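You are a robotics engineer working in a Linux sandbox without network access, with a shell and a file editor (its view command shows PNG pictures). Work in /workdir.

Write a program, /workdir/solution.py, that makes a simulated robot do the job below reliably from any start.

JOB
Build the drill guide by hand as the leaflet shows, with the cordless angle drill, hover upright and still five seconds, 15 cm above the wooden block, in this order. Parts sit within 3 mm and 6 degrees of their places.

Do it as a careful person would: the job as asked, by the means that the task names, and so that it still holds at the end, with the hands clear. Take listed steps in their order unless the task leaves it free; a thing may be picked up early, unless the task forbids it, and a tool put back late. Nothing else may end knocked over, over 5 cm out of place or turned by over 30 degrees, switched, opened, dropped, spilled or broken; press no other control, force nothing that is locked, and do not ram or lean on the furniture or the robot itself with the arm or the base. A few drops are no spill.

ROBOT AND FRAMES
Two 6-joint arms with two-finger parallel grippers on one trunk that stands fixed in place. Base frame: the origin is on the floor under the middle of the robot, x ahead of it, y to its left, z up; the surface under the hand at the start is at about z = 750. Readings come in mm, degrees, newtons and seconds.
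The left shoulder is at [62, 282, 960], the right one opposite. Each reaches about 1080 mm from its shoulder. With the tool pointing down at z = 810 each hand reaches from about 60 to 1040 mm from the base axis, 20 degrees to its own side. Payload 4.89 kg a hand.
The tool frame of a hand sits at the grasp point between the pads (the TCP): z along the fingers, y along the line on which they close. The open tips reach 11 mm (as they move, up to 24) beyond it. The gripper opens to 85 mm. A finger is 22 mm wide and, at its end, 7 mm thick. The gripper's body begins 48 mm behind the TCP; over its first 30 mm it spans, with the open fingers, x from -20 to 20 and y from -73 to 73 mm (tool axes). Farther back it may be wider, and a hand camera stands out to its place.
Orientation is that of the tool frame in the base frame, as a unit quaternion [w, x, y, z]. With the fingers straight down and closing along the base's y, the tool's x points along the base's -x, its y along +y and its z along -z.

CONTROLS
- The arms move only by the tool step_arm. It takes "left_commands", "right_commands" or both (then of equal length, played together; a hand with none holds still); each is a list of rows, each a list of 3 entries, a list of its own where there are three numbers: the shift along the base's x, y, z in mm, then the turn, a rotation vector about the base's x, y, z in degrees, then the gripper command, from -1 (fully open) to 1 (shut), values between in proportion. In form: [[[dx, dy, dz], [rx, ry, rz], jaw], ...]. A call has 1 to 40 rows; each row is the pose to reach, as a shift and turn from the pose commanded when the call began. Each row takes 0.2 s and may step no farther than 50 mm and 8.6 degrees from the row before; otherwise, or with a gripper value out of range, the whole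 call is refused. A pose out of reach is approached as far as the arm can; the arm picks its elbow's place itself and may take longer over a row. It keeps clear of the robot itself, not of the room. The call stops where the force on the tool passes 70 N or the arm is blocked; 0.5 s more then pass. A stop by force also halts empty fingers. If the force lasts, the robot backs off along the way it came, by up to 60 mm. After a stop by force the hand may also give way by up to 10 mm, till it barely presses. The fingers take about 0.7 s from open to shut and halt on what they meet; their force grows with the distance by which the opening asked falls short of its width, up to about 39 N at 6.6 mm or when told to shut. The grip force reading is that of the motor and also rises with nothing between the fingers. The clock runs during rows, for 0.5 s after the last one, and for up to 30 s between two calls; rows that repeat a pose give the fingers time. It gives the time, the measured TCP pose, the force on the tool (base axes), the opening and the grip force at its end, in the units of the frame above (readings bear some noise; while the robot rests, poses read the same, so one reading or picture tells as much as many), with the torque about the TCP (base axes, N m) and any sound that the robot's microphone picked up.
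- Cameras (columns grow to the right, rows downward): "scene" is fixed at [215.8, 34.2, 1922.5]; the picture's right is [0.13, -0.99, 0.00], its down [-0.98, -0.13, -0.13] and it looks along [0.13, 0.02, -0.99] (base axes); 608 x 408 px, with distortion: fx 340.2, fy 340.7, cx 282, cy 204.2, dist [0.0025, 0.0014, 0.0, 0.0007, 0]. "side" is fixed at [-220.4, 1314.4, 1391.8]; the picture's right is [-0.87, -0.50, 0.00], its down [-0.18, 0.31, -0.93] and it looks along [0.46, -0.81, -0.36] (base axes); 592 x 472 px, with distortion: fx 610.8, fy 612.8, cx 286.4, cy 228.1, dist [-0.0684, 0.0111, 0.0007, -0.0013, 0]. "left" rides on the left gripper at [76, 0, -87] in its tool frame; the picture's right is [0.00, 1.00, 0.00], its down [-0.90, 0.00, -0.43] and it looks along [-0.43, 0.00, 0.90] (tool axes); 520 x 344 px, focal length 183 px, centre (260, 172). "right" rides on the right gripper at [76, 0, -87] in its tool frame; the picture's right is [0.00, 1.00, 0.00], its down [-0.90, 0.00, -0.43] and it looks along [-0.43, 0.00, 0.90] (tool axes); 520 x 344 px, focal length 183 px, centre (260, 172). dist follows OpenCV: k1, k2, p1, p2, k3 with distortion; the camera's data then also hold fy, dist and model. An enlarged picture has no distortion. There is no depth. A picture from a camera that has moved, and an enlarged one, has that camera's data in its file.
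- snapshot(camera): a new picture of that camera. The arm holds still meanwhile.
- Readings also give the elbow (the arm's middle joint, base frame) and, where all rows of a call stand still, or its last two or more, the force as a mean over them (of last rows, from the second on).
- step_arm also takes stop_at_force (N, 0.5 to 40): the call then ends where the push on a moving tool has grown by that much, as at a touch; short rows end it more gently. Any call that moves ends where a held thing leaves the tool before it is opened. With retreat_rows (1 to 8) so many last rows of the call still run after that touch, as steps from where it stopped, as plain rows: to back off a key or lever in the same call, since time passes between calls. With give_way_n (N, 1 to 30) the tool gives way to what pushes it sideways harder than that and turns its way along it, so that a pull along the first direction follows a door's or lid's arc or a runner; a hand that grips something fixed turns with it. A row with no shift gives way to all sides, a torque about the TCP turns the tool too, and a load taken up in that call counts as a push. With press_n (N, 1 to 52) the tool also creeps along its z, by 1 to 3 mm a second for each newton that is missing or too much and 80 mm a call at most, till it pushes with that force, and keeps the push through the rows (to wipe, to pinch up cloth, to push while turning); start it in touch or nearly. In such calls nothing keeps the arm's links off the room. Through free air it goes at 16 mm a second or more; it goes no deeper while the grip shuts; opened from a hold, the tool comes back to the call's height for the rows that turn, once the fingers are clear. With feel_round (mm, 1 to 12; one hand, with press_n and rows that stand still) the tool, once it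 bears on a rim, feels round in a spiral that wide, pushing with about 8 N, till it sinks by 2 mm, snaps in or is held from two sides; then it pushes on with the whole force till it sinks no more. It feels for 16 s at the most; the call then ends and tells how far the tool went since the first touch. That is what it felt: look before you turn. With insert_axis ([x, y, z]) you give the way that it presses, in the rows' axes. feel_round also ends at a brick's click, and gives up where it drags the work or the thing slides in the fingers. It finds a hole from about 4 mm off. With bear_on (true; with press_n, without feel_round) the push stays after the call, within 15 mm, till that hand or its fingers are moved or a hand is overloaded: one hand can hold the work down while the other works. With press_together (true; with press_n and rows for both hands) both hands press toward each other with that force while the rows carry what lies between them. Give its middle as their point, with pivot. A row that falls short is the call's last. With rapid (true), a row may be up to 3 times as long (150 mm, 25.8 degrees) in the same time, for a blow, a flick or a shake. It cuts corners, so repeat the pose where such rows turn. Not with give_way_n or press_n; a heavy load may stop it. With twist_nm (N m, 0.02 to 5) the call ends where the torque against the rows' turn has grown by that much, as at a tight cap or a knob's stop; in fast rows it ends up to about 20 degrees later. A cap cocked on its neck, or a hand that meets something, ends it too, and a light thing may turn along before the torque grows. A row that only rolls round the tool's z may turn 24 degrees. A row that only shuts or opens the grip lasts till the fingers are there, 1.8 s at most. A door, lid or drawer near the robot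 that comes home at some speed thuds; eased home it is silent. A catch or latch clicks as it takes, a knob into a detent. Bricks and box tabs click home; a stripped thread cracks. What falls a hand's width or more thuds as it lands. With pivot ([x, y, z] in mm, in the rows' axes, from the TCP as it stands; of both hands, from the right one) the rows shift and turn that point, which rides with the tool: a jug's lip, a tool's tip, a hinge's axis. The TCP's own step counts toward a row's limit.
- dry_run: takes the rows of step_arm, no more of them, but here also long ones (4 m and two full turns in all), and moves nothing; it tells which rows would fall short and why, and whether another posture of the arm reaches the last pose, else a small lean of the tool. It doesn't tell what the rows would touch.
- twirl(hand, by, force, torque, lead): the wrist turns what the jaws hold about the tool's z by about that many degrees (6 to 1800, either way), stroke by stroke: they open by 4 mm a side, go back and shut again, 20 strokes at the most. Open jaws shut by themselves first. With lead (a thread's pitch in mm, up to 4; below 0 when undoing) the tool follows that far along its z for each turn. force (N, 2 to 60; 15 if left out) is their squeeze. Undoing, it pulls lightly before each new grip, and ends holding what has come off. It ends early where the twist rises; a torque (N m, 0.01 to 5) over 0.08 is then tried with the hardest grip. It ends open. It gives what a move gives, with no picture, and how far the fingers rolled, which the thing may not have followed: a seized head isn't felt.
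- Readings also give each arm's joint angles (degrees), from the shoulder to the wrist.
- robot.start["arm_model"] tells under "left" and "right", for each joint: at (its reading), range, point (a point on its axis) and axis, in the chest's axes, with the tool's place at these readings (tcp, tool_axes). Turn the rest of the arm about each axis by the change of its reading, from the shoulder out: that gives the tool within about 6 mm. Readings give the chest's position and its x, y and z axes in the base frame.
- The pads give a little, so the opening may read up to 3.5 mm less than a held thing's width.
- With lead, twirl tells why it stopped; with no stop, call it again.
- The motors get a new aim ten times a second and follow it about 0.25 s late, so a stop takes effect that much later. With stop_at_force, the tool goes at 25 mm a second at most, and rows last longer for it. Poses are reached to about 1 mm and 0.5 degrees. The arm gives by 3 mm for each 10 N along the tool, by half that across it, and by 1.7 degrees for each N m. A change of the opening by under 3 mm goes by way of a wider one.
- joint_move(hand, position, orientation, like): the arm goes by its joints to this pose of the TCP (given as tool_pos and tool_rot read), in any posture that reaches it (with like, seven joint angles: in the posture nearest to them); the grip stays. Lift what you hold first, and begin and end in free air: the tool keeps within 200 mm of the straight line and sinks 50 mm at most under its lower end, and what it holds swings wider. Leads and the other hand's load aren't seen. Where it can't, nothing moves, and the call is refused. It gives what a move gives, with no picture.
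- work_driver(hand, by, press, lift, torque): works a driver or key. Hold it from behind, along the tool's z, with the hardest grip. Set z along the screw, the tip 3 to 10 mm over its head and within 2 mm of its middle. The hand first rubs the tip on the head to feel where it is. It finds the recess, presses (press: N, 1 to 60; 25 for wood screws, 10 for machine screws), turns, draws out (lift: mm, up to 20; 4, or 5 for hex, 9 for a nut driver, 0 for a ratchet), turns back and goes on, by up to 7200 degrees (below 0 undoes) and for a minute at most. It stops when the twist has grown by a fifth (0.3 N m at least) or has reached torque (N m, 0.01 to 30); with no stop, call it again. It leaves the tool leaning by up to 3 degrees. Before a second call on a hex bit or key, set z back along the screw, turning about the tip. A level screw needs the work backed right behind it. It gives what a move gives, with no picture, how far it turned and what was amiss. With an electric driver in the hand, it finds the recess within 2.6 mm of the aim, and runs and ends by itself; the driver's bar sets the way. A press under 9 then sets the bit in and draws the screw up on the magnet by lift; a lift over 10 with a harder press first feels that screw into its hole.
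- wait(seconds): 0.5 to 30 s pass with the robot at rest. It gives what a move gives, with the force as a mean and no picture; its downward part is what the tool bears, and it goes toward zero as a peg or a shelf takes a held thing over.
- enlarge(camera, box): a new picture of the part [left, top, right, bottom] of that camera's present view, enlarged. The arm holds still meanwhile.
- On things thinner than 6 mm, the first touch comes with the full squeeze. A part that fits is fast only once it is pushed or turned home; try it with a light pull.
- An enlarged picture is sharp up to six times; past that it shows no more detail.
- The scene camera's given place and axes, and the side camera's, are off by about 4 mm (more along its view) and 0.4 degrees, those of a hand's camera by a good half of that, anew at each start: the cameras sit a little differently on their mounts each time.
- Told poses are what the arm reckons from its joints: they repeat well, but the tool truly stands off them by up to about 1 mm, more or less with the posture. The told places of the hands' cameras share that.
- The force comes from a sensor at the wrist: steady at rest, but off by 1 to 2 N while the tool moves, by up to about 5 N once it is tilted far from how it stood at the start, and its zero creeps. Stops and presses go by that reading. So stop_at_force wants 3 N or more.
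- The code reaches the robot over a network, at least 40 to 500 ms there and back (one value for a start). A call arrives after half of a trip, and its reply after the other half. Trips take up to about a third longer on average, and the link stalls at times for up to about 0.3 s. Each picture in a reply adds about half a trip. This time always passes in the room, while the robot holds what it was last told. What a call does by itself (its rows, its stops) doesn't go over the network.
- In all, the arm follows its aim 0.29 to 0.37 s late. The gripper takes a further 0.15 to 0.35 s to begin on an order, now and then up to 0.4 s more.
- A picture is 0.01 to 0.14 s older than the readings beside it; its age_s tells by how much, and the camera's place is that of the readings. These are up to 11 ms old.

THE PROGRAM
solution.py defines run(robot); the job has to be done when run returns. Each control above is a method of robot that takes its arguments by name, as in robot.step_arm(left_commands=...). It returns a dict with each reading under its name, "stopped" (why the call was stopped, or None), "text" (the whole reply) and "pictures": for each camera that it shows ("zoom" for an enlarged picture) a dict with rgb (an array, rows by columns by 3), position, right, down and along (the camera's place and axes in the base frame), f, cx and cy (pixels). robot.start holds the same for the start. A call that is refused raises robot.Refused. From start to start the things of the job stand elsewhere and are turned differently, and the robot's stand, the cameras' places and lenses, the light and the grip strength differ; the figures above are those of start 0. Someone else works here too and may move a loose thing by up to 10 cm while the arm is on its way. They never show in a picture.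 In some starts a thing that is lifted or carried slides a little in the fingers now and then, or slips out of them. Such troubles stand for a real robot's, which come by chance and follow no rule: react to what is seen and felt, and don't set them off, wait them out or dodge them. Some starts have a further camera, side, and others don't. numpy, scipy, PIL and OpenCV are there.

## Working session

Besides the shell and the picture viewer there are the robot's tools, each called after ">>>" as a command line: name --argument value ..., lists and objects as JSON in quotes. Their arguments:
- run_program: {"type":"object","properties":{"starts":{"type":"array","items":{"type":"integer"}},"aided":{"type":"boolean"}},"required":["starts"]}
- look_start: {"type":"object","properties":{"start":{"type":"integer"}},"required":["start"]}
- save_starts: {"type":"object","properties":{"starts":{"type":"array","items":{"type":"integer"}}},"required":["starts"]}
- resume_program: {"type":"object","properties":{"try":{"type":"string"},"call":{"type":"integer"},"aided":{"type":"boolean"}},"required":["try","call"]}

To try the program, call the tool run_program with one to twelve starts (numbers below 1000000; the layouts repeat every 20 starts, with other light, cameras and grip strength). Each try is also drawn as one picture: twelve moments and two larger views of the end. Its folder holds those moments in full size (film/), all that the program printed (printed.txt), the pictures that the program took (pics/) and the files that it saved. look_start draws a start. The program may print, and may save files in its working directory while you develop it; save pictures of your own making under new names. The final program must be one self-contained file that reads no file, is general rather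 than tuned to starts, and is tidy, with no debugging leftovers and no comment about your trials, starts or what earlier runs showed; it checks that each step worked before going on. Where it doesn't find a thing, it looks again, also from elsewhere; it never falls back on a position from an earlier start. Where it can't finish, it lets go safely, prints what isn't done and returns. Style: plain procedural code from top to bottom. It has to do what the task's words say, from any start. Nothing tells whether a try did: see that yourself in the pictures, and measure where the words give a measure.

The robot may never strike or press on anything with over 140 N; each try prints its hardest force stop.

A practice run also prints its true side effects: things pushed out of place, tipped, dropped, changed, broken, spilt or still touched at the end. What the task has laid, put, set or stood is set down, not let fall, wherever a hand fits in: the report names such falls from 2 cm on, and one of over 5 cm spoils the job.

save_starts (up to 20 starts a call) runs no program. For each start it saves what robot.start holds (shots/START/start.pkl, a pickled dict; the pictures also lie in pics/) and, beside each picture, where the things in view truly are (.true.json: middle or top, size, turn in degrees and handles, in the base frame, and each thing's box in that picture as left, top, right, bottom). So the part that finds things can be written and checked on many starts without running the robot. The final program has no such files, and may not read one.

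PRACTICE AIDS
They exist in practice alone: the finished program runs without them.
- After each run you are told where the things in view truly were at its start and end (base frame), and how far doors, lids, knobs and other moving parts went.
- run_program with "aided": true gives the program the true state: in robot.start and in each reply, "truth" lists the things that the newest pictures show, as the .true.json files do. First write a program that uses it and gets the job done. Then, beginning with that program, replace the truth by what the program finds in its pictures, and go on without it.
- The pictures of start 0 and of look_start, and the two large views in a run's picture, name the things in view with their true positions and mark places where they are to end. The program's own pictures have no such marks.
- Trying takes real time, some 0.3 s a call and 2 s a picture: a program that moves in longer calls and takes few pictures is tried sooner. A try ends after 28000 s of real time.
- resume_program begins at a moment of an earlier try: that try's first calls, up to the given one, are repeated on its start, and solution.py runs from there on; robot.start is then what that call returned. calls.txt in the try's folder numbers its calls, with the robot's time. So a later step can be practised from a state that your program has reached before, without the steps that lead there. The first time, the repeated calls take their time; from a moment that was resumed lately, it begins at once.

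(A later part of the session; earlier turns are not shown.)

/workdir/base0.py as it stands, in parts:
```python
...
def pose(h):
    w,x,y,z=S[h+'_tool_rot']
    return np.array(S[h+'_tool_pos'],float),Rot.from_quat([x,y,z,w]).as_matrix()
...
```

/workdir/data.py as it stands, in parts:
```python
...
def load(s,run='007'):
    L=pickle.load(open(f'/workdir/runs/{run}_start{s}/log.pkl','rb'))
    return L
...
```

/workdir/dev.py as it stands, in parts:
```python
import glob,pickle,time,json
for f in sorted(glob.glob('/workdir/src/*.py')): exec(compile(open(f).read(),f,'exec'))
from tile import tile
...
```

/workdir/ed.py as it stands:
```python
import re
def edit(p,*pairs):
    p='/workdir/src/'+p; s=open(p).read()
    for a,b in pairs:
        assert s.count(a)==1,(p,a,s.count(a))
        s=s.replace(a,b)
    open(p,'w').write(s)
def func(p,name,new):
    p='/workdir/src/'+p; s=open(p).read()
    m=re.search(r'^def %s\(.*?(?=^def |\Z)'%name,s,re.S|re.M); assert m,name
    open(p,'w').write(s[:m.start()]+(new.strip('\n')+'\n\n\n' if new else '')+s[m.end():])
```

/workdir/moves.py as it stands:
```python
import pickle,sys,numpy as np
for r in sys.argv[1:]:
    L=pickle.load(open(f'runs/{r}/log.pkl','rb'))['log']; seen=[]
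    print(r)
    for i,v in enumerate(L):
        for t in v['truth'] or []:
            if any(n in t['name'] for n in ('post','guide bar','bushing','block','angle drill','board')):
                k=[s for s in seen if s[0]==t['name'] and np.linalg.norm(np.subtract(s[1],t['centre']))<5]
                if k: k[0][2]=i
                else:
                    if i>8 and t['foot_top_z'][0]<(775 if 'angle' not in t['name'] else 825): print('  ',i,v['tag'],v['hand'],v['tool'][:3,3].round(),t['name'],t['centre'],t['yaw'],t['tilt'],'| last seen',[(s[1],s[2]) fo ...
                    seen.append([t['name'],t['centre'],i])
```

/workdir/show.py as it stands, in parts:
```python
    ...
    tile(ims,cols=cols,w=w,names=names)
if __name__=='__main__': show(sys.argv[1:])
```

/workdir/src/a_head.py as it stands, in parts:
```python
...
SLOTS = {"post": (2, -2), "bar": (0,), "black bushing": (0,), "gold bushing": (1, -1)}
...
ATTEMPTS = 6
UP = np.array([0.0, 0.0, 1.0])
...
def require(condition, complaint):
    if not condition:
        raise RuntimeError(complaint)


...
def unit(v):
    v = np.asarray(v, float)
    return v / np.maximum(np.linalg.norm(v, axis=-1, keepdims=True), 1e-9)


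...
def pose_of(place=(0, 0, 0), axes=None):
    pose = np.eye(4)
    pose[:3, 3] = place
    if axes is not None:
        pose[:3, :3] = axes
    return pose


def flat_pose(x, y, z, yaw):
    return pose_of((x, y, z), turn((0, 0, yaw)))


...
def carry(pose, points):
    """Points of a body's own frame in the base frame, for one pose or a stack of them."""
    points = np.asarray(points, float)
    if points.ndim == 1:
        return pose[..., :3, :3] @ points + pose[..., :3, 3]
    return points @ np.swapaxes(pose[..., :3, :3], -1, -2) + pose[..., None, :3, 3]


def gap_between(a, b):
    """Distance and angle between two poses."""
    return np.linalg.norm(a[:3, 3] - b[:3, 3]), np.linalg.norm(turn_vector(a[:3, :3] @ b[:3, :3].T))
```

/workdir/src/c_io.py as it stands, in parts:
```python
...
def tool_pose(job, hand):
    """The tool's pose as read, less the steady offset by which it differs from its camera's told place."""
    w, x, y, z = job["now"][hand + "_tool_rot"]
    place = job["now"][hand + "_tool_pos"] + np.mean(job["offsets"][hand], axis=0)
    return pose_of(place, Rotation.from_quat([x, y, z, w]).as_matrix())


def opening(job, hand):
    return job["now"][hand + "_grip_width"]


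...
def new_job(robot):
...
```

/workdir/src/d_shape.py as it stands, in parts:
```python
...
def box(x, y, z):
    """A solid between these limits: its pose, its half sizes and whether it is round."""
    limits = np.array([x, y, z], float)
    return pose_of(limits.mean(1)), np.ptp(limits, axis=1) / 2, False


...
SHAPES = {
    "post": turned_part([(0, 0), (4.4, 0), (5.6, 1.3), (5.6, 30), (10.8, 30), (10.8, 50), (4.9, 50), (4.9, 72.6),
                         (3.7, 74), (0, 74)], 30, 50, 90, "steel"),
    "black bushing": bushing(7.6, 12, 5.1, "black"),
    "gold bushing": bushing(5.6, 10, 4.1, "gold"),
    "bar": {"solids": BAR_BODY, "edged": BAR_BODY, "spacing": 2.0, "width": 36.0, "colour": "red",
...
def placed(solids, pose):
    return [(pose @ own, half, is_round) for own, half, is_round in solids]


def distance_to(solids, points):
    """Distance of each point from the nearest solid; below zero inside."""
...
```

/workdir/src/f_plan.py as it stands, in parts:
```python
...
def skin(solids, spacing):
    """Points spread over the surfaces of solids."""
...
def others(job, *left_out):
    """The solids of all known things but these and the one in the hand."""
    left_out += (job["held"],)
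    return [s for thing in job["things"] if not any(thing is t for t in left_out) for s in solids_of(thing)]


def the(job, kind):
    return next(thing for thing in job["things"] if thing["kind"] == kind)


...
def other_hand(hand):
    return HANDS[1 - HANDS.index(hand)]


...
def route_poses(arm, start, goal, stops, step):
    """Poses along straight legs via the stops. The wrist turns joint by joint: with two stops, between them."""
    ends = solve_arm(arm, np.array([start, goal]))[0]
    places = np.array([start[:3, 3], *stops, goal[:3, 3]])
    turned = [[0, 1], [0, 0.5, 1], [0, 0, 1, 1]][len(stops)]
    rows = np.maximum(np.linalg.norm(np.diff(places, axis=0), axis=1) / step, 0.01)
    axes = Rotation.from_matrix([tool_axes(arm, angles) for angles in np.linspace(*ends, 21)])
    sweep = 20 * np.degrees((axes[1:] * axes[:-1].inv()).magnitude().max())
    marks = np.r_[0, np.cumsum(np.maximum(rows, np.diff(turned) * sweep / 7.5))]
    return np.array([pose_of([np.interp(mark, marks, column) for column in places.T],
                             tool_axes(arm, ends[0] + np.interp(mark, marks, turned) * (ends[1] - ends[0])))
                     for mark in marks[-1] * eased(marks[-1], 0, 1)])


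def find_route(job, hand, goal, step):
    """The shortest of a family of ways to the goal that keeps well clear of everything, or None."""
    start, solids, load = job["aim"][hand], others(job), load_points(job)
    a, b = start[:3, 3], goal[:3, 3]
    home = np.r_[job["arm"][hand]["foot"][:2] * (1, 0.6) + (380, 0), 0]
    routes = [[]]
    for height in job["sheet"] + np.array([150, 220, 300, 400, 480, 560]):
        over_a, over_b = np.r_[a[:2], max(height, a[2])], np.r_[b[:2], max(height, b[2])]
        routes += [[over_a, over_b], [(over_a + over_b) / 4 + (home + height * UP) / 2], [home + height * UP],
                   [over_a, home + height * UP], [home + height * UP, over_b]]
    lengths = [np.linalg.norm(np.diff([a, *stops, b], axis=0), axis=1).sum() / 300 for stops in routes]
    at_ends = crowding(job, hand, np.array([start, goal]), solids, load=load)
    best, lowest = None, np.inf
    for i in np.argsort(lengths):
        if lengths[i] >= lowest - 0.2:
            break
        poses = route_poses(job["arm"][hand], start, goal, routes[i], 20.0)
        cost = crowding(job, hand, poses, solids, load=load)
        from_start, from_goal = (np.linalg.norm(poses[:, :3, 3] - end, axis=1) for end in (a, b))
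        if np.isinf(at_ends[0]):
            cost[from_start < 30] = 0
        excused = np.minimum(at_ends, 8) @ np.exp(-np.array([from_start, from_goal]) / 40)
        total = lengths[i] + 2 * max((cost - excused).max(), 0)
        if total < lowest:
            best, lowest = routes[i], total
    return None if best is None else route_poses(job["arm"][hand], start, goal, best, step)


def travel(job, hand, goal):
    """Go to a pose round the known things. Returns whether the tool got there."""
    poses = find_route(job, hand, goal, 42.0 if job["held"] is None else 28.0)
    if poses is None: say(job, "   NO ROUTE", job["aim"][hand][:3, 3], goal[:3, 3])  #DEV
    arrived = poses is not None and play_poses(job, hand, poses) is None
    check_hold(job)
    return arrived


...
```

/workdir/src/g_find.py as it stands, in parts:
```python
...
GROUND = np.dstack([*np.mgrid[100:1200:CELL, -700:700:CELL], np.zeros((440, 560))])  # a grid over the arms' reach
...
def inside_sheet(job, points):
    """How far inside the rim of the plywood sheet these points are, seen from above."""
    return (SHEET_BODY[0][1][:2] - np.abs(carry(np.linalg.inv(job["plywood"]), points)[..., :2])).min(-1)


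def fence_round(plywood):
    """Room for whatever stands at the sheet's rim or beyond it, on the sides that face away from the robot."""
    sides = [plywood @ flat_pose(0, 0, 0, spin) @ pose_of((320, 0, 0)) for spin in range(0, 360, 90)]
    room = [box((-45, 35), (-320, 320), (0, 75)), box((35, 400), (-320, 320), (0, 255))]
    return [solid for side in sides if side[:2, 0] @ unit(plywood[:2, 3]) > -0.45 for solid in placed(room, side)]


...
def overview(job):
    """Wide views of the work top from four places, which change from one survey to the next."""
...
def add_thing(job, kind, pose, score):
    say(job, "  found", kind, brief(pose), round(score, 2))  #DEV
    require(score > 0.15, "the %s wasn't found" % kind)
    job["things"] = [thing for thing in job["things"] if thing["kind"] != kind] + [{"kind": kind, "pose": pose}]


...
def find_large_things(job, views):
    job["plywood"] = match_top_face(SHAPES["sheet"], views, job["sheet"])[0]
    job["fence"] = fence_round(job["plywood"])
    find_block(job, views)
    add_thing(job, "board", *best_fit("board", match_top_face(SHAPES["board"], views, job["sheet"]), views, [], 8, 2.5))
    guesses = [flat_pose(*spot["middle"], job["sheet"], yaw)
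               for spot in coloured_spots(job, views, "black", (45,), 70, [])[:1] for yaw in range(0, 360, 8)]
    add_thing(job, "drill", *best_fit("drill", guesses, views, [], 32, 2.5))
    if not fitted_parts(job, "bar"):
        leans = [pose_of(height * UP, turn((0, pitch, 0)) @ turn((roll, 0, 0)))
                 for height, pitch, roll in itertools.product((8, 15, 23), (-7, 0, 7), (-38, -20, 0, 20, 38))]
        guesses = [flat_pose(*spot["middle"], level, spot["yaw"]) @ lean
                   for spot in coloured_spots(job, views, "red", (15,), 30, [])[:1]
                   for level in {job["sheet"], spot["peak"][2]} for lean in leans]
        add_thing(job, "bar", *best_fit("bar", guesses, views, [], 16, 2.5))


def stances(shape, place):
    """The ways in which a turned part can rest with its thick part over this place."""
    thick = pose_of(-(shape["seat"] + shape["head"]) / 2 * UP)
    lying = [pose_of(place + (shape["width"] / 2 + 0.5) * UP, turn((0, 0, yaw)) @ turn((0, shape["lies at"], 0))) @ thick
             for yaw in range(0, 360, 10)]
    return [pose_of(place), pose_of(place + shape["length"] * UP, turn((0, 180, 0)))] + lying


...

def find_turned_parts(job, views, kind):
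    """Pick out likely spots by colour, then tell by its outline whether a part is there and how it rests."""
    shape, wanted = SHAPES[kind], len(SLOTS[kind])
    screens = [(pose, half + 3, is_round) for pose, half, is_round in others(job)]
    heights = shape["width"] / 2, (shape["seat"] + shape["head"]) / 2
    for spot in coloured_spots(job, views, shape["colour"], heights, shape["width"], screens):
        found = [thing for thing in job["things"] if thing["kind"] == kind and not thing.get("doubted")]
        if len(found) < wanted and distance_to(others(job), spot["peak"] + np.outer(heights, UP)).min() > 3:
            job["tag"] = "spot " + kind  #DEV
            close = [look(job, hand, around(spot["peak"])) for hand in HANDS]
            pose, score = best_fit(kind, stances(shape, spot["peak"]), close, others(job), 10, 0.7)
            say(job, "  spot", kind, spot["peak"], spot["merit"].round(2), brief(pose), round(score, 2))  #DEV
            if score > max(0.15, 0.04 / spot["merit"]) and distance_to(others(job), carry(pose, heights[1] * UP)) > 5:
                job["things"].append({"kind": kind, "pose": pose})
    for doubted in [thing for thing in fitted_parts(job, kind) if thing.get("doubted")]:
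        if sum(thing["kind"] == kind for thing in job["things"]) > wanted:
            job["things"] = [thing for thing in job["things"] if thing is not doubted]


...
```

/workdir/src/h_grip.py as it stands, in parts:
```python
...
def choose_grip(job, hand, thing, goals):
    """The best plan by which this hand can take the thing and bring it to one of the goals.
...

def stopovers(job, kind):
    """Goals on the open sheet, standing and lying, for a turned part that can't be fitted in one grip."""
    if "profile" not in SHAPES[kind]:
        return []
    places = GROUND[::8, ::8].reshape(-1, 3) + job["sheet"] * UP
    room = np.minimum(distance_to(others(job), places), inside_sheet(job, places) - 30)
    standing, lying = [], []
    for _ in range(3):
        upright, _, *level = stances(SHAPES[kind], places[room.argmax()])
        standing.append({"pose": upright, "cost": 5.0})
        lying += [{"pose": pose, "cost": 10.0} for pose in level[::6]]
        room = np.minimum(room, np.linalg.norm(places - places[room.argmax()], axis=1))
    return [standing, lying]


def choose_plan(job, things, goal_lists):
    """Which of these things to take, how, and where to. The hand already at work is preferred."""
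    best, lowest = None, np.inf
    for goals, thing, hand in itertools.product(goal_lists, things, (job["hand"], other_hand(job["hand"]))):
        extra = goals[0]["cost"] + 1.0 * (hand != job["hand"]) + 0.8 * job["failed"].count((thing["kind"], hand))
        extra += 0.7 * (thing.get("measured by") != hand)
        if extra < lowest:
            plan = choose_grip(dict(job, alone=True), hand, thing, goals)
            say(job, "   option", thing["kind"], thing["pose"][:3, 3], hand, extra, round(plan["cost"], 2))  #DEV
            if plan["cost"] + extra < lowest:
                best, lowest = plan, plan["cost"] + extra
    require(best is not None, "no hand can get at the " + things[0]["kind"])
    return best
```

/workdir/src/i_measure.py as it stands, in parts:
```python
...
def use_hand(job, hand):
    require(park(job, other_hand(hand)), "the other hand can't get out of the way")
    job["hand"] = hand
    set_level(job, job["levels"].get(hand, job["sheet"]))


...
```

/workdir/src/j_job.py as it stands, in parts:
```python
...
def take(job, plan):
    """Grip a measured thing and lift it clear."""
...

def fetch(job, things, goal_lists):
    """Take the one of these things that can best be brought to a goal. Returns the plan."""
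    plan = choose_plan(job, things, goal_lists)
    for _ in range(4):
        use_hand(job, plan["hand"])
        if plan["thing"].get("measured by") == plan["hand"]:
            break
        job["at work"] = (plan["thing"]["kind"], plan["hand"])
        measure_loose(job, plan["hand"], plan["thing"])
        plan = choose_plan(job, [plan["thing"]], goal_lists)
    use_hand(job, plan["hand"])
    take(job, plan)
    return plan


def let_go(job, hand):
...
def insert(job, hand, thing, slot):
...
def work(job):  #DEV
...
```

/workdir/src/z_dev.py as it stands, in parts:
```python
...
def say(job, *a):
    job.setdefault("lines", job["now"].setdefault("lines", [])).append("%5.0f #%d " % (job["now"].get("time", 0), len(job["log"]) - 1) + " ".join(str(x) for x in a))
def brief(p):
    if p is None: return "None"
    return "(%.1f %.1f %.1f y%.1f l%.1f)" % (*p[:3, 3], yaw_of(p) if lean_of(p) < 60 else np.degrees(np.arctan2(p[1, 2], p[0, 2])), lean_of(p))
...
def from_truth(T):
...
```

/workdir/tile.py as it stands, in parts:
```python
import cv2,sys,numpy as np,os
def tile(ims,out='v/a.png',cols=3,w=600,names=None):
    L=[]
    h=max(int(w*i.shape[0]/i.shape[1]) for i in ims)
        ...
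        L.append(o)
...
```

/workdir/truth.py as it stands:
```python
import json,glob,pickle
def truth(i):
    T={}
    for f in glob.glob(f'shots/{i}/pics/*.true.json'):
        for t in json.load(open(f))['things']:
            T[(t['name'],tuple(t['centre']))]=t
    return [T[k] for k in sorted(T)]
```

```bash
cd /workdir && python3 moves.py 008_start6 008_start13 008_start11 008_start5 008_start1 | cut -c1-220; cat > kin.py <<'E'
# kinematic planning test without pictures: kin.py MODE layouts...
import sys,glob,pickle,time,json
for f in sorted(glob.glob('/workdir/src/*.py')): exec(compile(open(f).read(),f,'exec'))
from truth import truth
class Fake:
    class Refused(Exception): pass
    def wait(s,seconds): return {}
def put(job,hand,p):
    job['aim'][hand]=p; x,y,z,w=Rotation.from_matrix(p[:3,:3]).as_quat()
    job['now'][hand+'_tool_rot']=[w,x,y,z]; job['now'][hand+'_tool_pos']=p[:3,3]-np.mean(job['offsets'][hand],axis=0)
def play_poses(job,hand,poses,widths=None,**o):
    last=job['aim'][hand]
    for p in poses:
        d,a=gap_between(p,last); assert d<50 and a<8.6,(d,a); last=p
    job['now']['time']+=.2*len(poses)+1
    put(job,hand,poses[-1])
    if widths is not None: job['now'][hand+'_grip_width']=widths[-1] if widths[-1] else widths[-2]+6
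    return None
def look(job,hand,points): return {'tool':tool_pose(job,hand)}
def measure_held(job,hand): pass
def still_there(*a): return True
def sits_in_place(*a): return True
def fit_on_block(job,thing,view): return thing['pose']
_ml=measure_loose
def measure_loose(job,hand,thing):
    global CUR; CUR=thing; _ml(job,hand,thing)
def best_fit(*a): return CUR['pose'],1
def lower_to_touch(job,hand,tool,f,b): put(job,hand,tool); return 0
def show_truth(*a): pass
def find_large_things(*a): pass
def survey(job): say(job,'views',len(overview(job)))
def calibrate(job,hand): job['levels'][hand]=762.
def setup(i,mode,seed):
    r=Fake(); r.start=pickle.load(open(f'/workdir/shots/{i}/start.pkl','rb')); job=new_job(r); T=truth(i); rng=np.random.default_rng(seed)
    job['things']=from_truth(T)
    sh=[t for t in T if 'plywood' in t['name'] or 'sheet' in t['name']]
    job['plywood']=flat_pose(*sh[0]['centre'][:2],762,sh[0]['yaw']) if sh else (flat_pose(0,0,0,-45*(i==5))@job['plywood']); job['fence']=fence_round(job['plywood'])
    for k in SLOTS:
        while sum(t['kind']==k for t in job['things'])<len(SLOTS[k]): job['things'].append({'kind':k,'pose':pose_of((0,0,0)),'t':{'tilt':0}}); job['things'][-1]['pose']=stopovers(job,k)[0][0]['pose']
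    for t in job['things']:
        S=SHAPES[t['kind']]
        if 'profile' not in S: continue
        if t['t']['tilt']>45: t['pose']=stances(S,np.r_[t['t']['centre'][:2],762])[2+int(round((t['t']['yaw']-90)/10))%36]
        elif mode=='drop' and rng.random()<.5:
            for _ in range(99):
                place=np.r_[t['pose'][:2,3]+rng.uniform(-80,80,2),762]; p=stances(S,place)[rng.integers(2,38) if rng.random()<.85 or t['kind']=='post' else 1]
                if distance_to(others(job,t),carry(p,skin(S['solids'],5))).min()>0 and inside_sheet(job,place)>50: t['pose']=p; break
    return job
if __name__=='__main__':
    mode=sys.argv[1]
    for a in sys.argv[2:]:
        s=int(a.rstrip('v')); job=setup(s%20,mode,s); t=time.time(); ATTEMPTS=2
        import io,contextlib
        with contextlib.redirect_stdout(io.StringIO()): work(job)
        L=job['now']['lines']
        if a.endswith('v'): print('\n'.join(L))
        import re
        tk=[re.search(r'take (\w+).* (l|r)\w+ z.* w (\S+) gap (\S+) cost (\S+) to (.*)',l) for l in L if ' take ' in l]
        print(s,'cpu %.0f sim %.0f'%(time.time()-t,job['now']['time']),'OK' if job['hovered'] else 'FAIL',' '.join(m[1][:3]+m[2].upper()+'%.1f'%float(m[5])+('>lie' if re.search('l(80|90)',m[6]) else '>stand' if 'l0.0' in m[6] and m[1]!='drill' else '') for m in tk),[l[6:60] for l in L if 'TROUBLE' in l or ('views' in l and l[-1]!='4')],sum('NO ROUTE' in l for l in L),flush=True)
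E
export OMP_NUM_THREADS=1 OPENBLAS_NUM_THREADS=1; (timeout 560 python3 kin.py plain 0 1 2 3 4 5 6 7 8 9 > /tmp/k1 2>&1 &  timeout 560 python3 kin.py plain 10 11 12 13 14 15 16 17 18 19 > /tmp/k2 2>&1; wait); cat /tmp/k1 /tmp/k2
```

```text
008_start6
008_start13
   44 held post left [427.  11. 817.] gold drill bushing [457.0, -112.0, 771.0] 177.0 79 | last seen [([560.0, 116.0, 779.0], 44), ([467.0, -12.0, 779.0], 43)]
   62 seat black bushing left [475. 238. 988.] black drill bushing [514.0, 126.0, 773.0] 108.0 79 | last seen [([494.0, 122.0, 779.0], 60)]
008_start11
008_start5
   80 held bar left [841. 105. 929.] wooden block [818.0, 109.0, 806.0] 45.0 0 | last seen [([823.0, 107.0, 806.0], 79)]
008_start1
   90 after bar right [564. 268. 950.] wooden block [547.0, 256.0, 806.0] 89.0 0 | last seen [([556.0, 258.0, 806.0], 89)]
0 cpu 6 sim 112 FAIL posR5.4 posR5.4 ['#1 TROUBLE the fingers missed the post', '#1 TROUBLE the fingers missed the post'] 0
1 cpu 5 sim 123 FAIL posL0.8 posL0.8 ['#1 TROUBLE the fingers missed the post', '#1 TROUBLE the fingers missed the post'] 0
2 cpu 5 sim 110 FAIL posL1.9 posL1.9 ['#1 TROUBLE there is no clear way to the post', '#1 TROUBLE the fingers missed the post'] 1
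3 cpu 5 sim 115 FAIL posL0.9 posL0.9 ['#1 TROUBLE the fingers missed the post', '#1 TROUBLE the fingers missed the post'] 0
Traceback (most recent call last):
  File "/workdir/kin.py", line 54, in <module>
    with contextlib.redirect_stdout(io.StringIO()): work(job)
                                                    ~~~~^^^^^
  File "/workdir/src/j_job.py", line 228, in work
    if succeeds(job, carry_on):
       ~~~~~~~~^^^^^^^^^^^^^^^
  File "/workdir/src/j_job.py", line 212, in succeeds
    step(job, *arguments)
    ~~~~^^^^^^^^^^^^^^^^^
  File "/workdir/src/j_job.py", line 184, in carry_on
    fit_part(job, kind)
    ~~~~~~~~^^^^^^^^^^^
  File "/workdir/src/j_job.py", line 133, in fit_part
    plan = fetch(job, [thing for thing in loose if lean_of(thing["pose"]) > 45] or loose, [seats, *stopovers(job, kind)])
  File "/workdir/src/j_job.py", line 40, in fetch
    measure_loose(job, plan["hand"], plan["thing"])
    ~~~~~~~~~~~~~^^^^^^^^^^^^^^^^^^^^^^^^^^^^^^^^^^
  File "/workdir/kin.py", line 26, in measure_loose
    global CUR; CUR=thing; _ml(job,hand,thing)
                           ~~~^^^^^^^^^^^^^^^^
  File "/workdir/src/i_measure.py", line 85, in measure_loose
    place = resting_places(job, carry(thing["pose"], [(shape["seat"] + shape["head"]) / 2 * UP]))[0]
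            ~~~~~~~~~~~~~~^^^^^^^^^^^^^^^^^^^^^^^^^^^^^^^^^^^^^^^^^^^^^^^^^^^^^^^^^^^^^^^^^^^^^^^
  File "/workdir/src/g_find.py", line 125, in resting_places
    for solid in solids_of(the(job, "board")) + solids_of(the(job, "block")):
                           ~~~^^^^^^^^^^^^^^
  File "/workdir/src/f_plan.py", line 26, in the
    return next(thing for thing in job["things"] if thing["kind"] == kind)
StopIteration
10 cpu 6 sim 118 FAIL posL0.8 posL0.8 ['#1 TROUBLE the fingers missed the post', '#1 TROUBLE the fingers missed the post'] 0
11 cpu 5 sim 115 FAIL posL0.9 posL0.9 ['#1 TROUBLE the fingers missed the post', '#1 TROUBLE the fingers missed the post'] 0
12 cpu 7 sim 121 FAIL posL1.0 posL1.0 ['#1 TROUBLE the fingers missed the post', '#1 TROUBLE the fingers missed the post'] 0
13 cpu 5 sim 116 FAIL posL0.8 posL0.8 ['#1 TROUBLE the fingers missed the post', '#1 TROUBLE the fingers missed the post'] 0
14 cpu 7 sim 115 FAIL posL0.8 posL0.8 ['#1 TROUBLE the fingers missed the post', '#1 TROUBLE the fingers missed the post'] 0
15 cpu 5 sim 125 FAIL posL0.7 posL0.7 ['#1 TROUBLE the fingers missed the post', '#1 TROUBLE the fingers missed the post'] 0
Traceback (most recent call last):
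  File "/workdir/kin.py", line 54, in <module>
    with contextlib.redirect_stdout(io.StringIO()): work(job)
                                                    ~~~~^^^^^
  File "/workdir/src/j_job.py", line 228, in work
    if succeeds(job, carry_on):
       ~~~~~~~~^^^^^^^^^^^^^^^
  File "/workdir/src/j_job.py", line 212, in succeeds
    step(job, *arguments)
    ~~~~^^^^^^^^^^^^^^^^^
  File "/workdir/src/j_job.py", line 184, in carry_on
    fit_part(job, kind)
    ~~~~~~~~^^^^^^^^^^^
  File "/workdir/src/j_job.py", line 133, in fit_part
    plan = fetch(job, [thing for thing in loose if lean_of(thing["pose"]) > 45] or loose, [seats, *stopovers(job, kind)])
  File "/workdir/src/j_job.py", line 40, in fetch
    measure_loose(job, plan["hand"], plan["thing"])
    ~~~~~~~~~~~~~^^^^^^^^^^^^^^^^^^^^^^^^^^^^^^^^^^
  File "/workdir/kin.py", line 26, in measure_loose
    global CUR; CUR=thing; _ml(job,hand,thing)
                           ~~~^^^^^^^^^^^^^^^^
  File "/workdir/src/i_measure.py", line 85, in measure_loose
    place = resting_places(job, carry(thing["pose"], [(shape["seat"] + shape["head"]) / 2 * UP]))[0]
            ~~~~~~~~~~~~~~^^^^^^^^^^^^^^^^^^^^^^^^^^^^^^^^^^^^^^^^^^^^^^^^^^^^^^^^^^^^^^^^^^^^^^^
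  File "/workdir/src/g_find.py", line 125, in resting_places
    for solid in solids_of(the(job, "board")) + solids_of(the(job, "block")):
                           ~~~^^^^^^^^^^^^^^
  File "/workdir/src/f_plan.py", line 26, in the
    return next(thing for thing in job["things"] if thing["kind"] == kind)
StopIteration
```

```bash
cd /workdir && python3 - <<'E'
import sys; sys.path.insert(0,'/workdir')
from ed import *
s=open('kin.py').read()
s=s.replace("else widths[-2]+6","else [w for w in widths if w][-1]+5")
s=s.replace("    for k in SLOTS:\n        while","    if not any(t['kind']=='board' for t in job['things']): job['things'].append({'kind':'board','pose':pose_of((0,0,0))})\n    for k in SLOTS:\n        while")
open('kin.py','w').write(s)
func('h_grip.py','choose_plan','''
def choose_plan(job, things, goal_lists):
    """Which of these things to take, how, and where to. With no way to do it, only a thing and a hand near it."""
    best, lowest = {"thing": things[0], "hand": "left" if things[0]["pose"][1, 3] > 0 else "right"}, np.inf
    for goals, thing, hand in itertools.product(goal_lists, things, (job["hand"], other_hand(job["hand"]))):
        extra = (goals[0]["cost"] + 1.0 * (hand != job["hand"]) + 0.7 * (thing.get("measured by") != hand)
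                 + 0.8 * job["failed"].count((thing["kind"], hand)))
        if extra < lowest:
            plan = choose_grip(dict(job, alone=True), hand, thing, goals)
            say(job, "   option", thing["kind"], thing["pose"][:3, 3], hand, extra, round(plan["cost"], 2))  #DEV
            if plan["cost"] + extra < lowest:
                best, lowest = plan, plan["cost"] + extra
    return best
''')
func('j_job.py','fetch','''
def fetch(job, things, goal_lists):
    """Take the one of these things that can best be brought to a goal. Returns the plan."""
    for _ in range(4):
        plan = choose_plan(job, things, goal_lists)
        thing, hand = plan["thing"], plan["hand"]
        things, job["at work"] = [thing], (thing["kind"], hand)
        use_hand(job, hand)
        if thing.get("measured by") == hand:
            break
        measure_loose(job, hand, thing)
    require("tool" in plan, "no hand can get at the " + thing["kind"])
    take(job, plan)
    return plan
''')
E
cat > kk.sh <<'E'
#!/bin/bash
# kk.sh MODE first last
export OMP_NUM_THREADS=1 OPENBLAS_NUM_THREADS=1; cd /workdir
(timeout 560 python3 kin.py $1 $(seq $2 2 $3) > /tmp/k1 2>&1 &  timeout 560 python3 kin.py $1 $(seq $(($2+1)) 2 $3) > /tmp/k2 2>&1; wait); cat /tmp/k1 /tmp/k2 | tail -45 | sort -n -s
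E
chmod +x kk.sh; ./kk.sh plain 0 19
```

```text
0 cpu 17 sim 341 OK posR5.4 posR1.7 barL0.3 blaL1.5 golL1.1 golL1.1 driL3.3 [] 0
1 cpu 16 sim 321 OK posL0.8 posL5.1 barL0.9 blaL0.9 golL1.0 golL2.7 driL3.2 [] 0
2 cpu 19 sim 372 OK posL1.9 posL1.9 posL6.7 barL0.5 blaL1.1 golL1.1 golL2.3 driL3.5 ['#1 TROUBLE there is no clear way to the post'] 1
3 cpu 14 sim 321 OK posL0.9 posL1.4 barL1.1 blaL1.8 golL2.6 golL2.8 driL3.4 [] 0
4 cpu 16 sim 331 OK posL0.7 posL0.8 barL0.1 blaL1.1 golL0.9 golL6.4 driL3.4 [] 0
5 cpu 16 sim 316 OK posL0.7 posL1.5 barL0.8 blaL1.8 golL1.1 golL2.4 driL2.6 [] 0
6 cpu 42 sim 498 FAIL posL3.5>lie posL3.0>lie posL3.0>lie posL3.0>lie posL3.0>lie posL3.0>lie posL3.0>lie posL3.0>lie posL3.0>lie posL3.0>lie posL3.0>lie posL3.0>lie ["#1 TROUBLE the post can't be got into a grip that fits", "#1 TROUBLE the post can't be got into a grip that fits"] 0
7 cpu 19 sim 334 OK posL0.8 posL1.1 barL0.9 blaL2.2 golL1.0 golL2.5 driL3.3 [] 0
8 cpu 19 sim 333 OK posL0.9 posL1.2 barR8.4 blaR1.3 golR1.4 golR2.4 driR2.7 [] 0
9 cpu 17 sim 334 OK posL0.9 posL1.2 barL0.2 blaL1.0 golL1.6 golL2.9 driL3.3 [] 0
10 cpu 18 sim 325 OK posL0.8 posL2.0 barL0.3 blaL1.6 golL1.0 golL2.4 driL3.3 [] 0
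11 cpu 18 sim 344 OK posL0.9 posL1.8 barL0.6 blaL2.2 golL7.1 golL1.1 driL3.5 [] 0
12 cpu 17 sim 352 OK posL1.0 posL1.3 barL0.4 blaL1.0 golL2.4 golL3.0 driL3.3 [] 0
13 cpu 18 sim 337 OK posL0.8 posL1.1 barL1.1 blaL2.5 golL1.0 golL3.3 driR2.6 [] 0
14 cpu 18 sim 333 OK posL0.8 posL0.9 barL1.2 blaL1.0 golL1.0 golL1.1 driL3.4 [] 0
15 cpu 5 sim 130 FAIL posL0.7 ['#1 TROUBLE no hand can get at the post', '#1 TROUBLE no hand can get at the post'] 0
16 cpu 18 sim 335 OK posL0.9 posL1.0 barL0.1 blaL0.9 golL1.0 golL2.4 driL3.4 [] 0
17 cpu 20 sim 339 OK posL0.8 posL1.7 barL0.9 blaL0.9 golL1.1 golL1.2 driL3.2 [] 0
18 cpu 20 sim 349 OK posL0.8 posL1.6 barL0.5 blaL0.9 golL1.0 golL1.9 driR2.6 [] 0
19 cpu 20 sim 323 OK posL0.7 posL0.8 barL0.2 blaL1.4 golL1.0 golL1.1 driL3.4 [] 0
```

```bash
cd /workdir && export OMP_NUM_THREADS=1; python3 kin.py plain 15v | head -24; python3 kin.py plain 2v | sed -n 8,20p; python3 - <<'E'
from kin import *
for i in (6,15,2):
    job=setup(i,'plain',i); print(i,brief(job['plywood']),[(t['kind'],brief(t['pose'])) for t in job['things']]); print([brief(g['pose']) for g in stopovers(job,'post')[0]])
E
```

```text
   35 #1 views 4
   35 #1    option post [ 537. -265.  762.] left 0.7 inf
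   35 #1    option post [ 537. -265.  762.] right 1.7 inf
   35 #1    option post [569. -99. 762.] left 0.7 0.7
   50 #1 loose post (569.0 -99.0 762.0 y0.0 l0.0) 1 was (569.0 -99.0 762.0 y0.0 l0.0)
   50 #1    option post [569. -99. 762.] left 0.0 0.7
   50 #1 take post left z [ 0.  0. -1.] in part [ 0.  0. -1.] w 21.6 gap 8 cost 0.7 to 2
   67 #1    width 18.6 0.1 [0.0, 0.0, 0.0]
   83 #1    option post [ 537. -265.  762.] left 0.7 inf
   83 #1    option post [ 537. -265.  762.] right 1.7 inf
   83 #1    option post [ 537. -265.  762.] left 5.7 inf
   83 #1    option post [ 537. -265.  762.] right 6.7 inf
   83 #1    option post [ 537. -265.  762.] left 10.7 inf
   83 #1    option post [ 537. -265.  762.] right 11.7 inf
  100 #1 loose post (537.0 -265.0 762.0 y0.0 l0.0) 1 was (537.0 -265.0 762.0 y0.0 l0.0)
  100 #1    option post [ 537. -265.  762.] right 0.0 inf
  100 #1    option post [ 537. -265.  762.] left 1.7 inf
  100 #1    option post [ 537. -265.  762.] right 5.0 inf
  100 #1    option post [ 537. -265.  762.] left 6.7 inf
  100 #1    option post [ 537. -265.  762.] right 10.0 inf
  100 #1    option post [ 537. -265.  762.] left 11.7 inf
  100 #1 TROUBLE no hand can get at the post
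  120 #1 views 4
  120 #1    option post [ 537. -265.  762.] right 0.8 inf
   51 #1    option post [639. -97. 762.] right 1.7 1.71
   51 #1 take post left z [ 0.5   0.   -0.87] in part [ 0.5   0.   -0.87] w 21.6 gap 8 cost 1.9 to -2
   52 #1    NO ROUTE [ 559.31 -126.99  843.32] [600.93 -97.   868.49]
   52 #1 TROUBLE there is no clear way to the post
   77 #1 views 4
   77 #1    option post [639. -97. 762.] left 0.8 1.9
   77 #1    option post [639. -97. 762.] right 1.7 1.71
   77 #1    option post [655. 124. 762.] left 1.5 6.66
   77 #1    option post [655. 124. 762.] right 1.7 inf
   81 #1 take post left z [ 0.5   0.   -0.87] in part [ 0.5   0.   -0.87] w 21.6 gap 8 cost 1.9 to -2
   95 #1    width 18.6 0.1 [0.0, 0.0, 0.0]
  113 #1    option post [655. 124. 762.] left 0.7 6.66
  113 #1    option post [655. 124. 762.] right 1.7 inf
6 (581.0 42.0 762.0 y90.0 l0.0) [('black bushing', '(500.0 16.0 761.5 y0.0 l0.0)'), ('drill', '(729.1 60.7 762.0 y-65.0 l0.0)'), ('gold bushing', '(490.0 192.0 761.5 y0.0 l0.0)'), ('gold bushing', '(691.0 -31.0 761.5 y0.0 l0.0)'), ('bar', '(320.0 44.0 781.0 y118.0 l0.0)'), ('board', '(385.0 -10.0 762.0 y-90.0 l0.0)'), ('post', '(484.0 -34.0 762.0 y0.0 l0.0)'), ('post', '(461.0 114.0 773.3 y0.0 l90.0)'), ('block', '(685.6 231.2 851.0 y-167.0 l0.0)')]
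['(580.0 -120.0 762.0 y0.0 l0.0)', '(740.0 -140.0 762.0 y0.0 l0.0)', '(380.0 220.0 762.0 y0.0 l0.0)']
15 (580.0 0.0 762.0 y0.0 l0.0) [('black bushing', '(467.0 -10.0 761.5 y0.0 l0.0)'), ('drill', '(729.1 -40.3 762.0 y-65.0 l0.0)'), ('gold bushing', '(576.0 -148.0 761.5 y0.0 l0.0)'), ('gold bushing', '(620.0 -198.0 761.5 y0.0 l0.0)'), ('bar', '(298.0 -11.0 772.0 y98.0 l0.0)'), ('board', '(385.0 -110.0 762.0 y-90.0 l0.0)'), ('post', '(537.0 -265.0 762.0 y0.0 l0.0)'), ('post', '(569.0 -99.0 762.0 y0.0 l0.0)'), ('block', '(567.7 97.4 851.0 y-175.0 l0.0)')]
['(760.0 -200.0 762.0 y0.0 l0.0)', '(580.0 -20.0 762.0 y0.0 l0.0)', '(380.0 220.0 762.0 y0.0 l0.0)']
2 (532.0 -9.0 762.0 y90.0 l0.0) [('black bushing', '(548.0 -85.0 761.5 y0.0 l0.0)'), ('drill', '(679.1 9.7 762.0 y-65.0 l0.0)'), ('gold bushing', '(411.0 -217.0 761.5 y0.0 l0.0)'), ('gold bushing', '(554.0 -170.0 761.5 y0.0 l0.0)'), ('bar', '(313.0 -71.0 785.0 y100.0 l0.0)'), ('board', '(335.0 -60.0 762.0 y-90.0 l0.0)'), ('post', '(639.0 -97.0 762.0 y0.0 l0.0)'), ('post', '(655.0 124.0 762.0 y0.0 l0.0)'), ('block', '(524.3 219.0 851.0 y0.0 l0.0)')]
['(720.0 -180.0 762.0 y0.0 l0.0)', '(500.0 20.0 762.0 y0.0 l0.0)', '(640.0 -200.0 762.0 y0.0 l0.0)']
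```

```bash
cd /workdir && python3 tile.py 3 608 shots/6/pics/000_scene.png shots/15/pics/000_scene.png shots/2/pics/000_scene.png shots/6/pics/000_left.png shots/15/pics/000_left.png shots/2/pics/000_left.png
```

```text
(no output)
```

View /workdir/v/a.png

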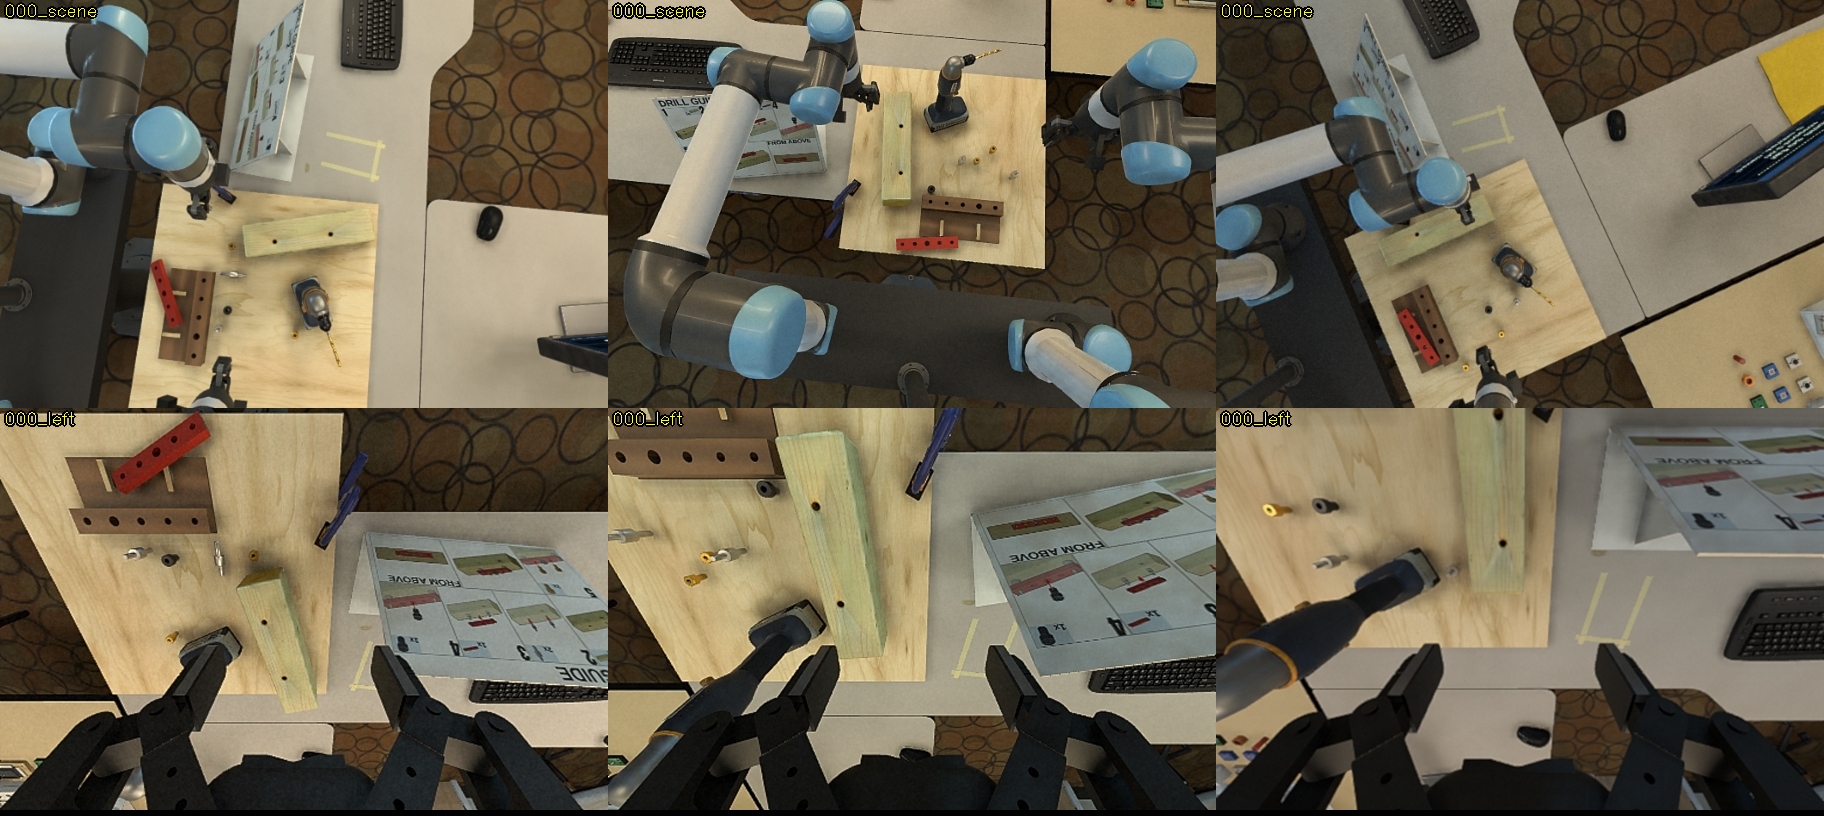

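```bash
cd /workdir && python3 - <<'E'
import sys; sys.path.insert(0,'/workdir')
from ed import *
edit('f_plan.py',('''turned = [[0, 1], [0, 0.5, 1], [0, 0, 1, 1]][len(stops)]''','''turned = [[0, 1], [0, 0.5, 1], [0, 0, 1, 1], [0, 0, 0.5, 1, 1]][len(stops)]'''),
('''The wrist turns joint by joint: with two stops, between them."""''','''The wrist turns joint by joint; with several stops, between them."""'''),
('''        routes += [[over_a, over_b], [(over_a + over_b) / 4 + (home + height * UP) / 2], [home + height * UP],
                   [over_a, home + height * UP], [home + height * UP, over_b]]
''','''        middle = home + height * UP
        routes += [[over_a, over_b], [(over_a + over_b) / 4 + middle / 2], [middle], [over_a, middle],
                   [middle, over_b], [over_a, middle, over_b], [behind_a, middle, behind_b]]
'''),
('''    routes = [[]]
''','''    behind_a, behind_b = carry(start, -130 * UP), carry(goal, -130 * UP)
    routes = [[], [behind_a, behind_b]]
'''))
func('g_find.py','fence_round','''
def fence_round(job):
    """Room for whatever stands at the sheet's rim or beyond it, but not toward the robot or right by a known thing."""
    plywood, known = job["plywood"], skin(others(job), 20)
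    sides = [plywood @ flat_pose(0, 0, 0, spin) @ pose_of((320, 0, 0)) for spin in range(0, 360, 90)]
    fence = []
    for side in sides:
        if side[:2, 0] @ unit(plywood[:2, 3]) > -0.45:
            inner = max(carry(np.linalg.inv(side), known)[:, 0].max() + 20, -45)
            fence += placed([box((inner, 400), (-320, 320), (0, 75)), box((max(inner, 35), 400), (-320, 320), (0, 255))], side)
    return fence
''')
edit('g_find.py',('''    job["fence"] = fence_round(job["plywood"])
''',''),('''        add_thing(job, "bar", *best_fit("bar", guesses, views, [], 16, 2.5))
''','''        add_thing(job, "bar", *best_fit("bar", guesses, views, [], 16, 2.5))
    job["fence"] = fence_round(job)
'''),('''        find_turned_parts(job, views, kind)
''','''        find_turned_parts(job, views, kind)
    job["fence"] = fence_round(job)
'''))
func('h_grip.py','stopovers','''
def stopovers(job, kind):
    """Goals on the open sheet for a part that can't be fitted in one grip: standing, or lying with room at its head."""
    if "profile" not in SHAPES[kind]:
        return []
    solids, places = others(job) + job["fence"], GROUND[::8, ::8].reshape(-1, 3) + job["sheet"] * UP
    room = np.min([distance_to(solids, places), distance_to(solids, places + 240 * UP) / 2, inside_sheet(job, places) - 40], 0)
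    standing, lying = [], []
    for _ in range(3):
        upright, _, *level = stances(SHAPES[kind], places[room.argmax()])
        standing, lying = standing + [upright], lying + level[::4]
        room = np.minimum(room, np.linalg.norm(places - places[room.argmax()], axis=1) / 2)
    lying.sort(key=lambda pose: 60 * pose[:2, 2] @ unit(pose[:2, 3])
               - min(distance_to(solids, carry(pose, 200 * UP) + 200 * UP), 150))
    return [[{"pose": pose, "cost": 5.0} for pose in standing], [{"pose": pose, "cost": 12.0} for pose in lying[:6]]]
''')
s=open('kin.py').read()
s=s.replace("(flat_pose(0,0,0,-45*(i==5))@job['plywood']); job['fence']=fence_round(job['plywood'])","the(job,'drill')['pose']@np.linalg.inv(flat_pose(729.1,60.7,762,-65))@flat_pose(581,42,762,90); job['fence']=fence_round(job)")
s=s.replace("    return job\n","    job['fence']=fence_round(job)\n    return job\n").replace("'pose':pose_of((0,0,0))","'pose':pose_of((500,0,0))")
open('kin.py','w').write(s)
E
./kk.sh plain 0 19
```

```text
0 cpu 14 sim 341 OK posR4.7 posR1.7 barL0.3 blaL1.8 golL1.1 golL1.1 driL3.3 [] 0
1 cpu 14 sim 321 OK posL0.8 posL5.1 barL0.9 blaL0.9 golL1.0 golL2.7 driL3.2 [] 0
2 cpu 18 sim 372 OK posL1.9 posL1.9 posL6.7 barL0.5 blaL1.1 golL1.1 golL2.3 driL3.5 ['#1 TROUBLE there is no clear way to the post'] 1
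3 cpu 13 sim 323 OK posL0.9 posL1.4 barL1.1 blaL1.8 golL2.6 golL2.8 driL3.4 [] 0
4 cpu 17 sim 288 FAIL posL0.9 posL1.3 barL0.1 blaR1.1 golR1.0 golR1.0 ['#1 TROUBLE there is no clear way to the gold bushing', '#1 TROUBLE no hand can get at the gold bushing'] 1
5 cpu 15 sim 316 OK posL0.7 posL1.5 barL0.8 blaL1.8 golL1.1 golL2.4 driL2.6 [] 0
6 cpu 22 sim 428 OK posR3.3>lie posR4.6 posL0.8 barL1.1 blaL0.9 golL2.9 golL4.0 driL3.6 driR2.6 ['#1 TROUBLE there is no clear way to the drill'] 1
7 cpu 16 sim 334 OK posL0.8 posL1.1 barL0.9 blaL2.2 golL1.0 golL2.5 driL3.3 [] 0
8 cpu 16 sim 334 OK posL0.9 posL1.2 barR8.4 blaR1.3 golR1.4 golR2.4 driR2.7 [] 0
9 cpu 15 sim 334 OK posL0.9 posL1.2 barL0.2 blaL1.0 golL1.6 golL2.9 driL3.3 [] 0
10 cpu 16 sim 325 OK posL0.8 posL2.0 barL0.3 blaL1.6 golL1.0 golL2.4 driL3.3 [] 0
11 cpu 16 sim 344 OK posL0.9 posL1.8 barL0.6 blaL2.2 golL7.1 golL1.1 driL3.5 [] 0
12 cpu 14 sim 352 OK posL1.0 posL1.3 barL0.3 blaL1.0 golL2.4 golL3.0 driL3.3 [] 0
13 cpu 15 sim 337 OK posL0.8 posL1.1 barL1.1 blaL2.5 golL1.0 golL3.3 driR2.6 [] 0
14 cpu 15 sim 333 OK posL0.8 posL0.9 barL1.2 blaL1.0 golL1.0 golL1.1 driL3.4 [] 0
15 cpu 16 sim 341 OK posL0.8 posL0.9 barL1.5 blaL5.6 golL1.1 golL2.3 driR2.6 [] 0
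16 cpu 16 sim 320 OK posL0.9 posL1.3 barL0.1 blaL0.9 golL1.0 golL2.5 driL3.4 [] 0
17 cpu 17 sim 338 OK posL0.8 posL1.7 barL0.9 blaL0.9 golL1.1 golL1.2 driL3.2 [] 0
18 cpu 17 sim 349 OK posL0.8 posL1.6 barL0.5 blaL0.9 golL1.0 golL1.9 driR2.6 [] 0
19 cpu 18 sim 340 OK posL0.8 posL0.9 barL0.3 blaR1.5 golR1.0 golR1.2 driR2.6 [] 0
```

```bash
cd /workdir && ./kk.sh drop 20 39
```

```text
20 cpu 17 sim 414 OK posR4.6 posR1.7 barL0.3 blaL7.7>lie blaR4.3 golL10.8 golL1.1 driL3.3 [] 0
21 cpu 15 sim 339 OK posL7.2 posL4.3 barL0.9 blaL0.9 golL1.0 golL2.7 driL3.2 [] 0
22 cpu 2 sim 81 FAIL  ['#1 TROUBLE no hand can get at the post', '#1 TROUBLE no hand can get at the post'] 0
23 cpu 10 sim 191 FAIL posR4.5>lie posL4.2 posL4.2 ['#1 TROUBLE there is no clear way to the post', '#1 TROUBLE no hand can get at the post'] 1
24 cpu 19 sim 328 FAIL posL6.4 posL10.9 barL0.1 blaL8.0>lie blaL5.4 golL1.0 ['#1 TROUBLE no hand can get at the gold bushing', '#1 TROUBLE no hand can get at the gold bushing'] 0
25 cpu 18 sim 360 FAIL posL4.1 posL5.2>lie posL3.6 barL0.8 blaL5.6>lie blaL4.5 blaL4.5 ["#1 TROUBLE the black bushing didn't get to the guide", "#1 TROUBLE the black bushing didn't get to the guide"] 2
26 cpu 23 sim 340 FAIL posR3.3>lie posR4.6 posL0.8 barL1.1 blaL5.5 blaL5.5 ["#1 TROUBLE the black bushing didn't get to the guide", "#1 TROUBLE the black bushing didn't get to the guide"] 2
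27 cpu 14 sim 247 FAIL posL4.3 posL1.0 barL0.9 blaL2.2 ['#1 TROUBLE no hand can get at the gold bushing', '#1 TROUBLE no hand can get at the gold bushing'] 0
28 cpu 18 sim 412 OK posL6.9>lie posL4.3 posL4.3 posL1.1 barR8.4 blaR1.3 golR1.4 golR2.4 driR2.7 ['#1 TROUBLE there is no clear way to the post'] 1
29 cpu 19 sim 332 FAIL posL0.9 posL1.2 barL0.2 blaL6.2>lie blaL5.2 golR5.1 ['#1 TROUBLE no hand can get at the gold bushing', '#1 TROUBLE no hand can get at the gold bushing'] 0
30 cpu 18 sim 341 OK posR4.0 posR2.1 barR0.6 blaR5.7 golL8.3 golL1.0 driL3.3 [] 0
31 cpu 28 sim 428 FAIL posL6.9>lie posL4.4 posL4.4 posL1.8 barL0.6 blaL2.2 golL6.9 golL4.9>lie golL7.5 driL3.5 ['#1 TROUBLE there is no clear way to the post', '#1 TROUBLE there is no clear way to the drill'] 2
32 cpu 21 sim 392 OK posL1.0 posL1.3 barL0.3 blaL6.8>lie blaL5.2 golL2.4 golL3.0 driL3.3 [] 0
33 cpu 22 sim 430 OK posL4.4>lie posL6.8 posL0.8 barL1.1 blaL8.1>lie blaR4.4 golR5.0 golR3.4 driR2.6 [] 0
34 cpu 19 sim 340 OK posL0.8 posL0.9 barL1.2 blaL5.5 golL1.0 golL1.1 driL3.4 [] 0
35 cpu 20 sim 352 OK posL8.6 posL0.9 barL1.5 blaL9.5 golL5.2 golL2.3 driR2.6 [] 0
36 cpu 3 sim 76 FAIL  ['#1 TROUBLE no hand can get at the post', '#1 TROUBLE no hand can get at the post'] 0
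37 cpu 13 sim 172 FAIL posL5.2 posL5.2 ["#1 TROUBLE the post didn't get to the guide", "#1 TROUBLE the post didn't get to the guide"] 2
38 cpu 5 sim 131 FAIL posL5.3 ['#1 TROUBLE no hand can get at the post', '#1 TROUBLE no hand can get at the post'] 0
39 cpu 24 sim 421 OK posR6.4>lie posR8.0>lie posR5.3 posR1.3 barR0.6 blaR1.5 golR5.5 golR1.2 driR2.6 [] 0
```

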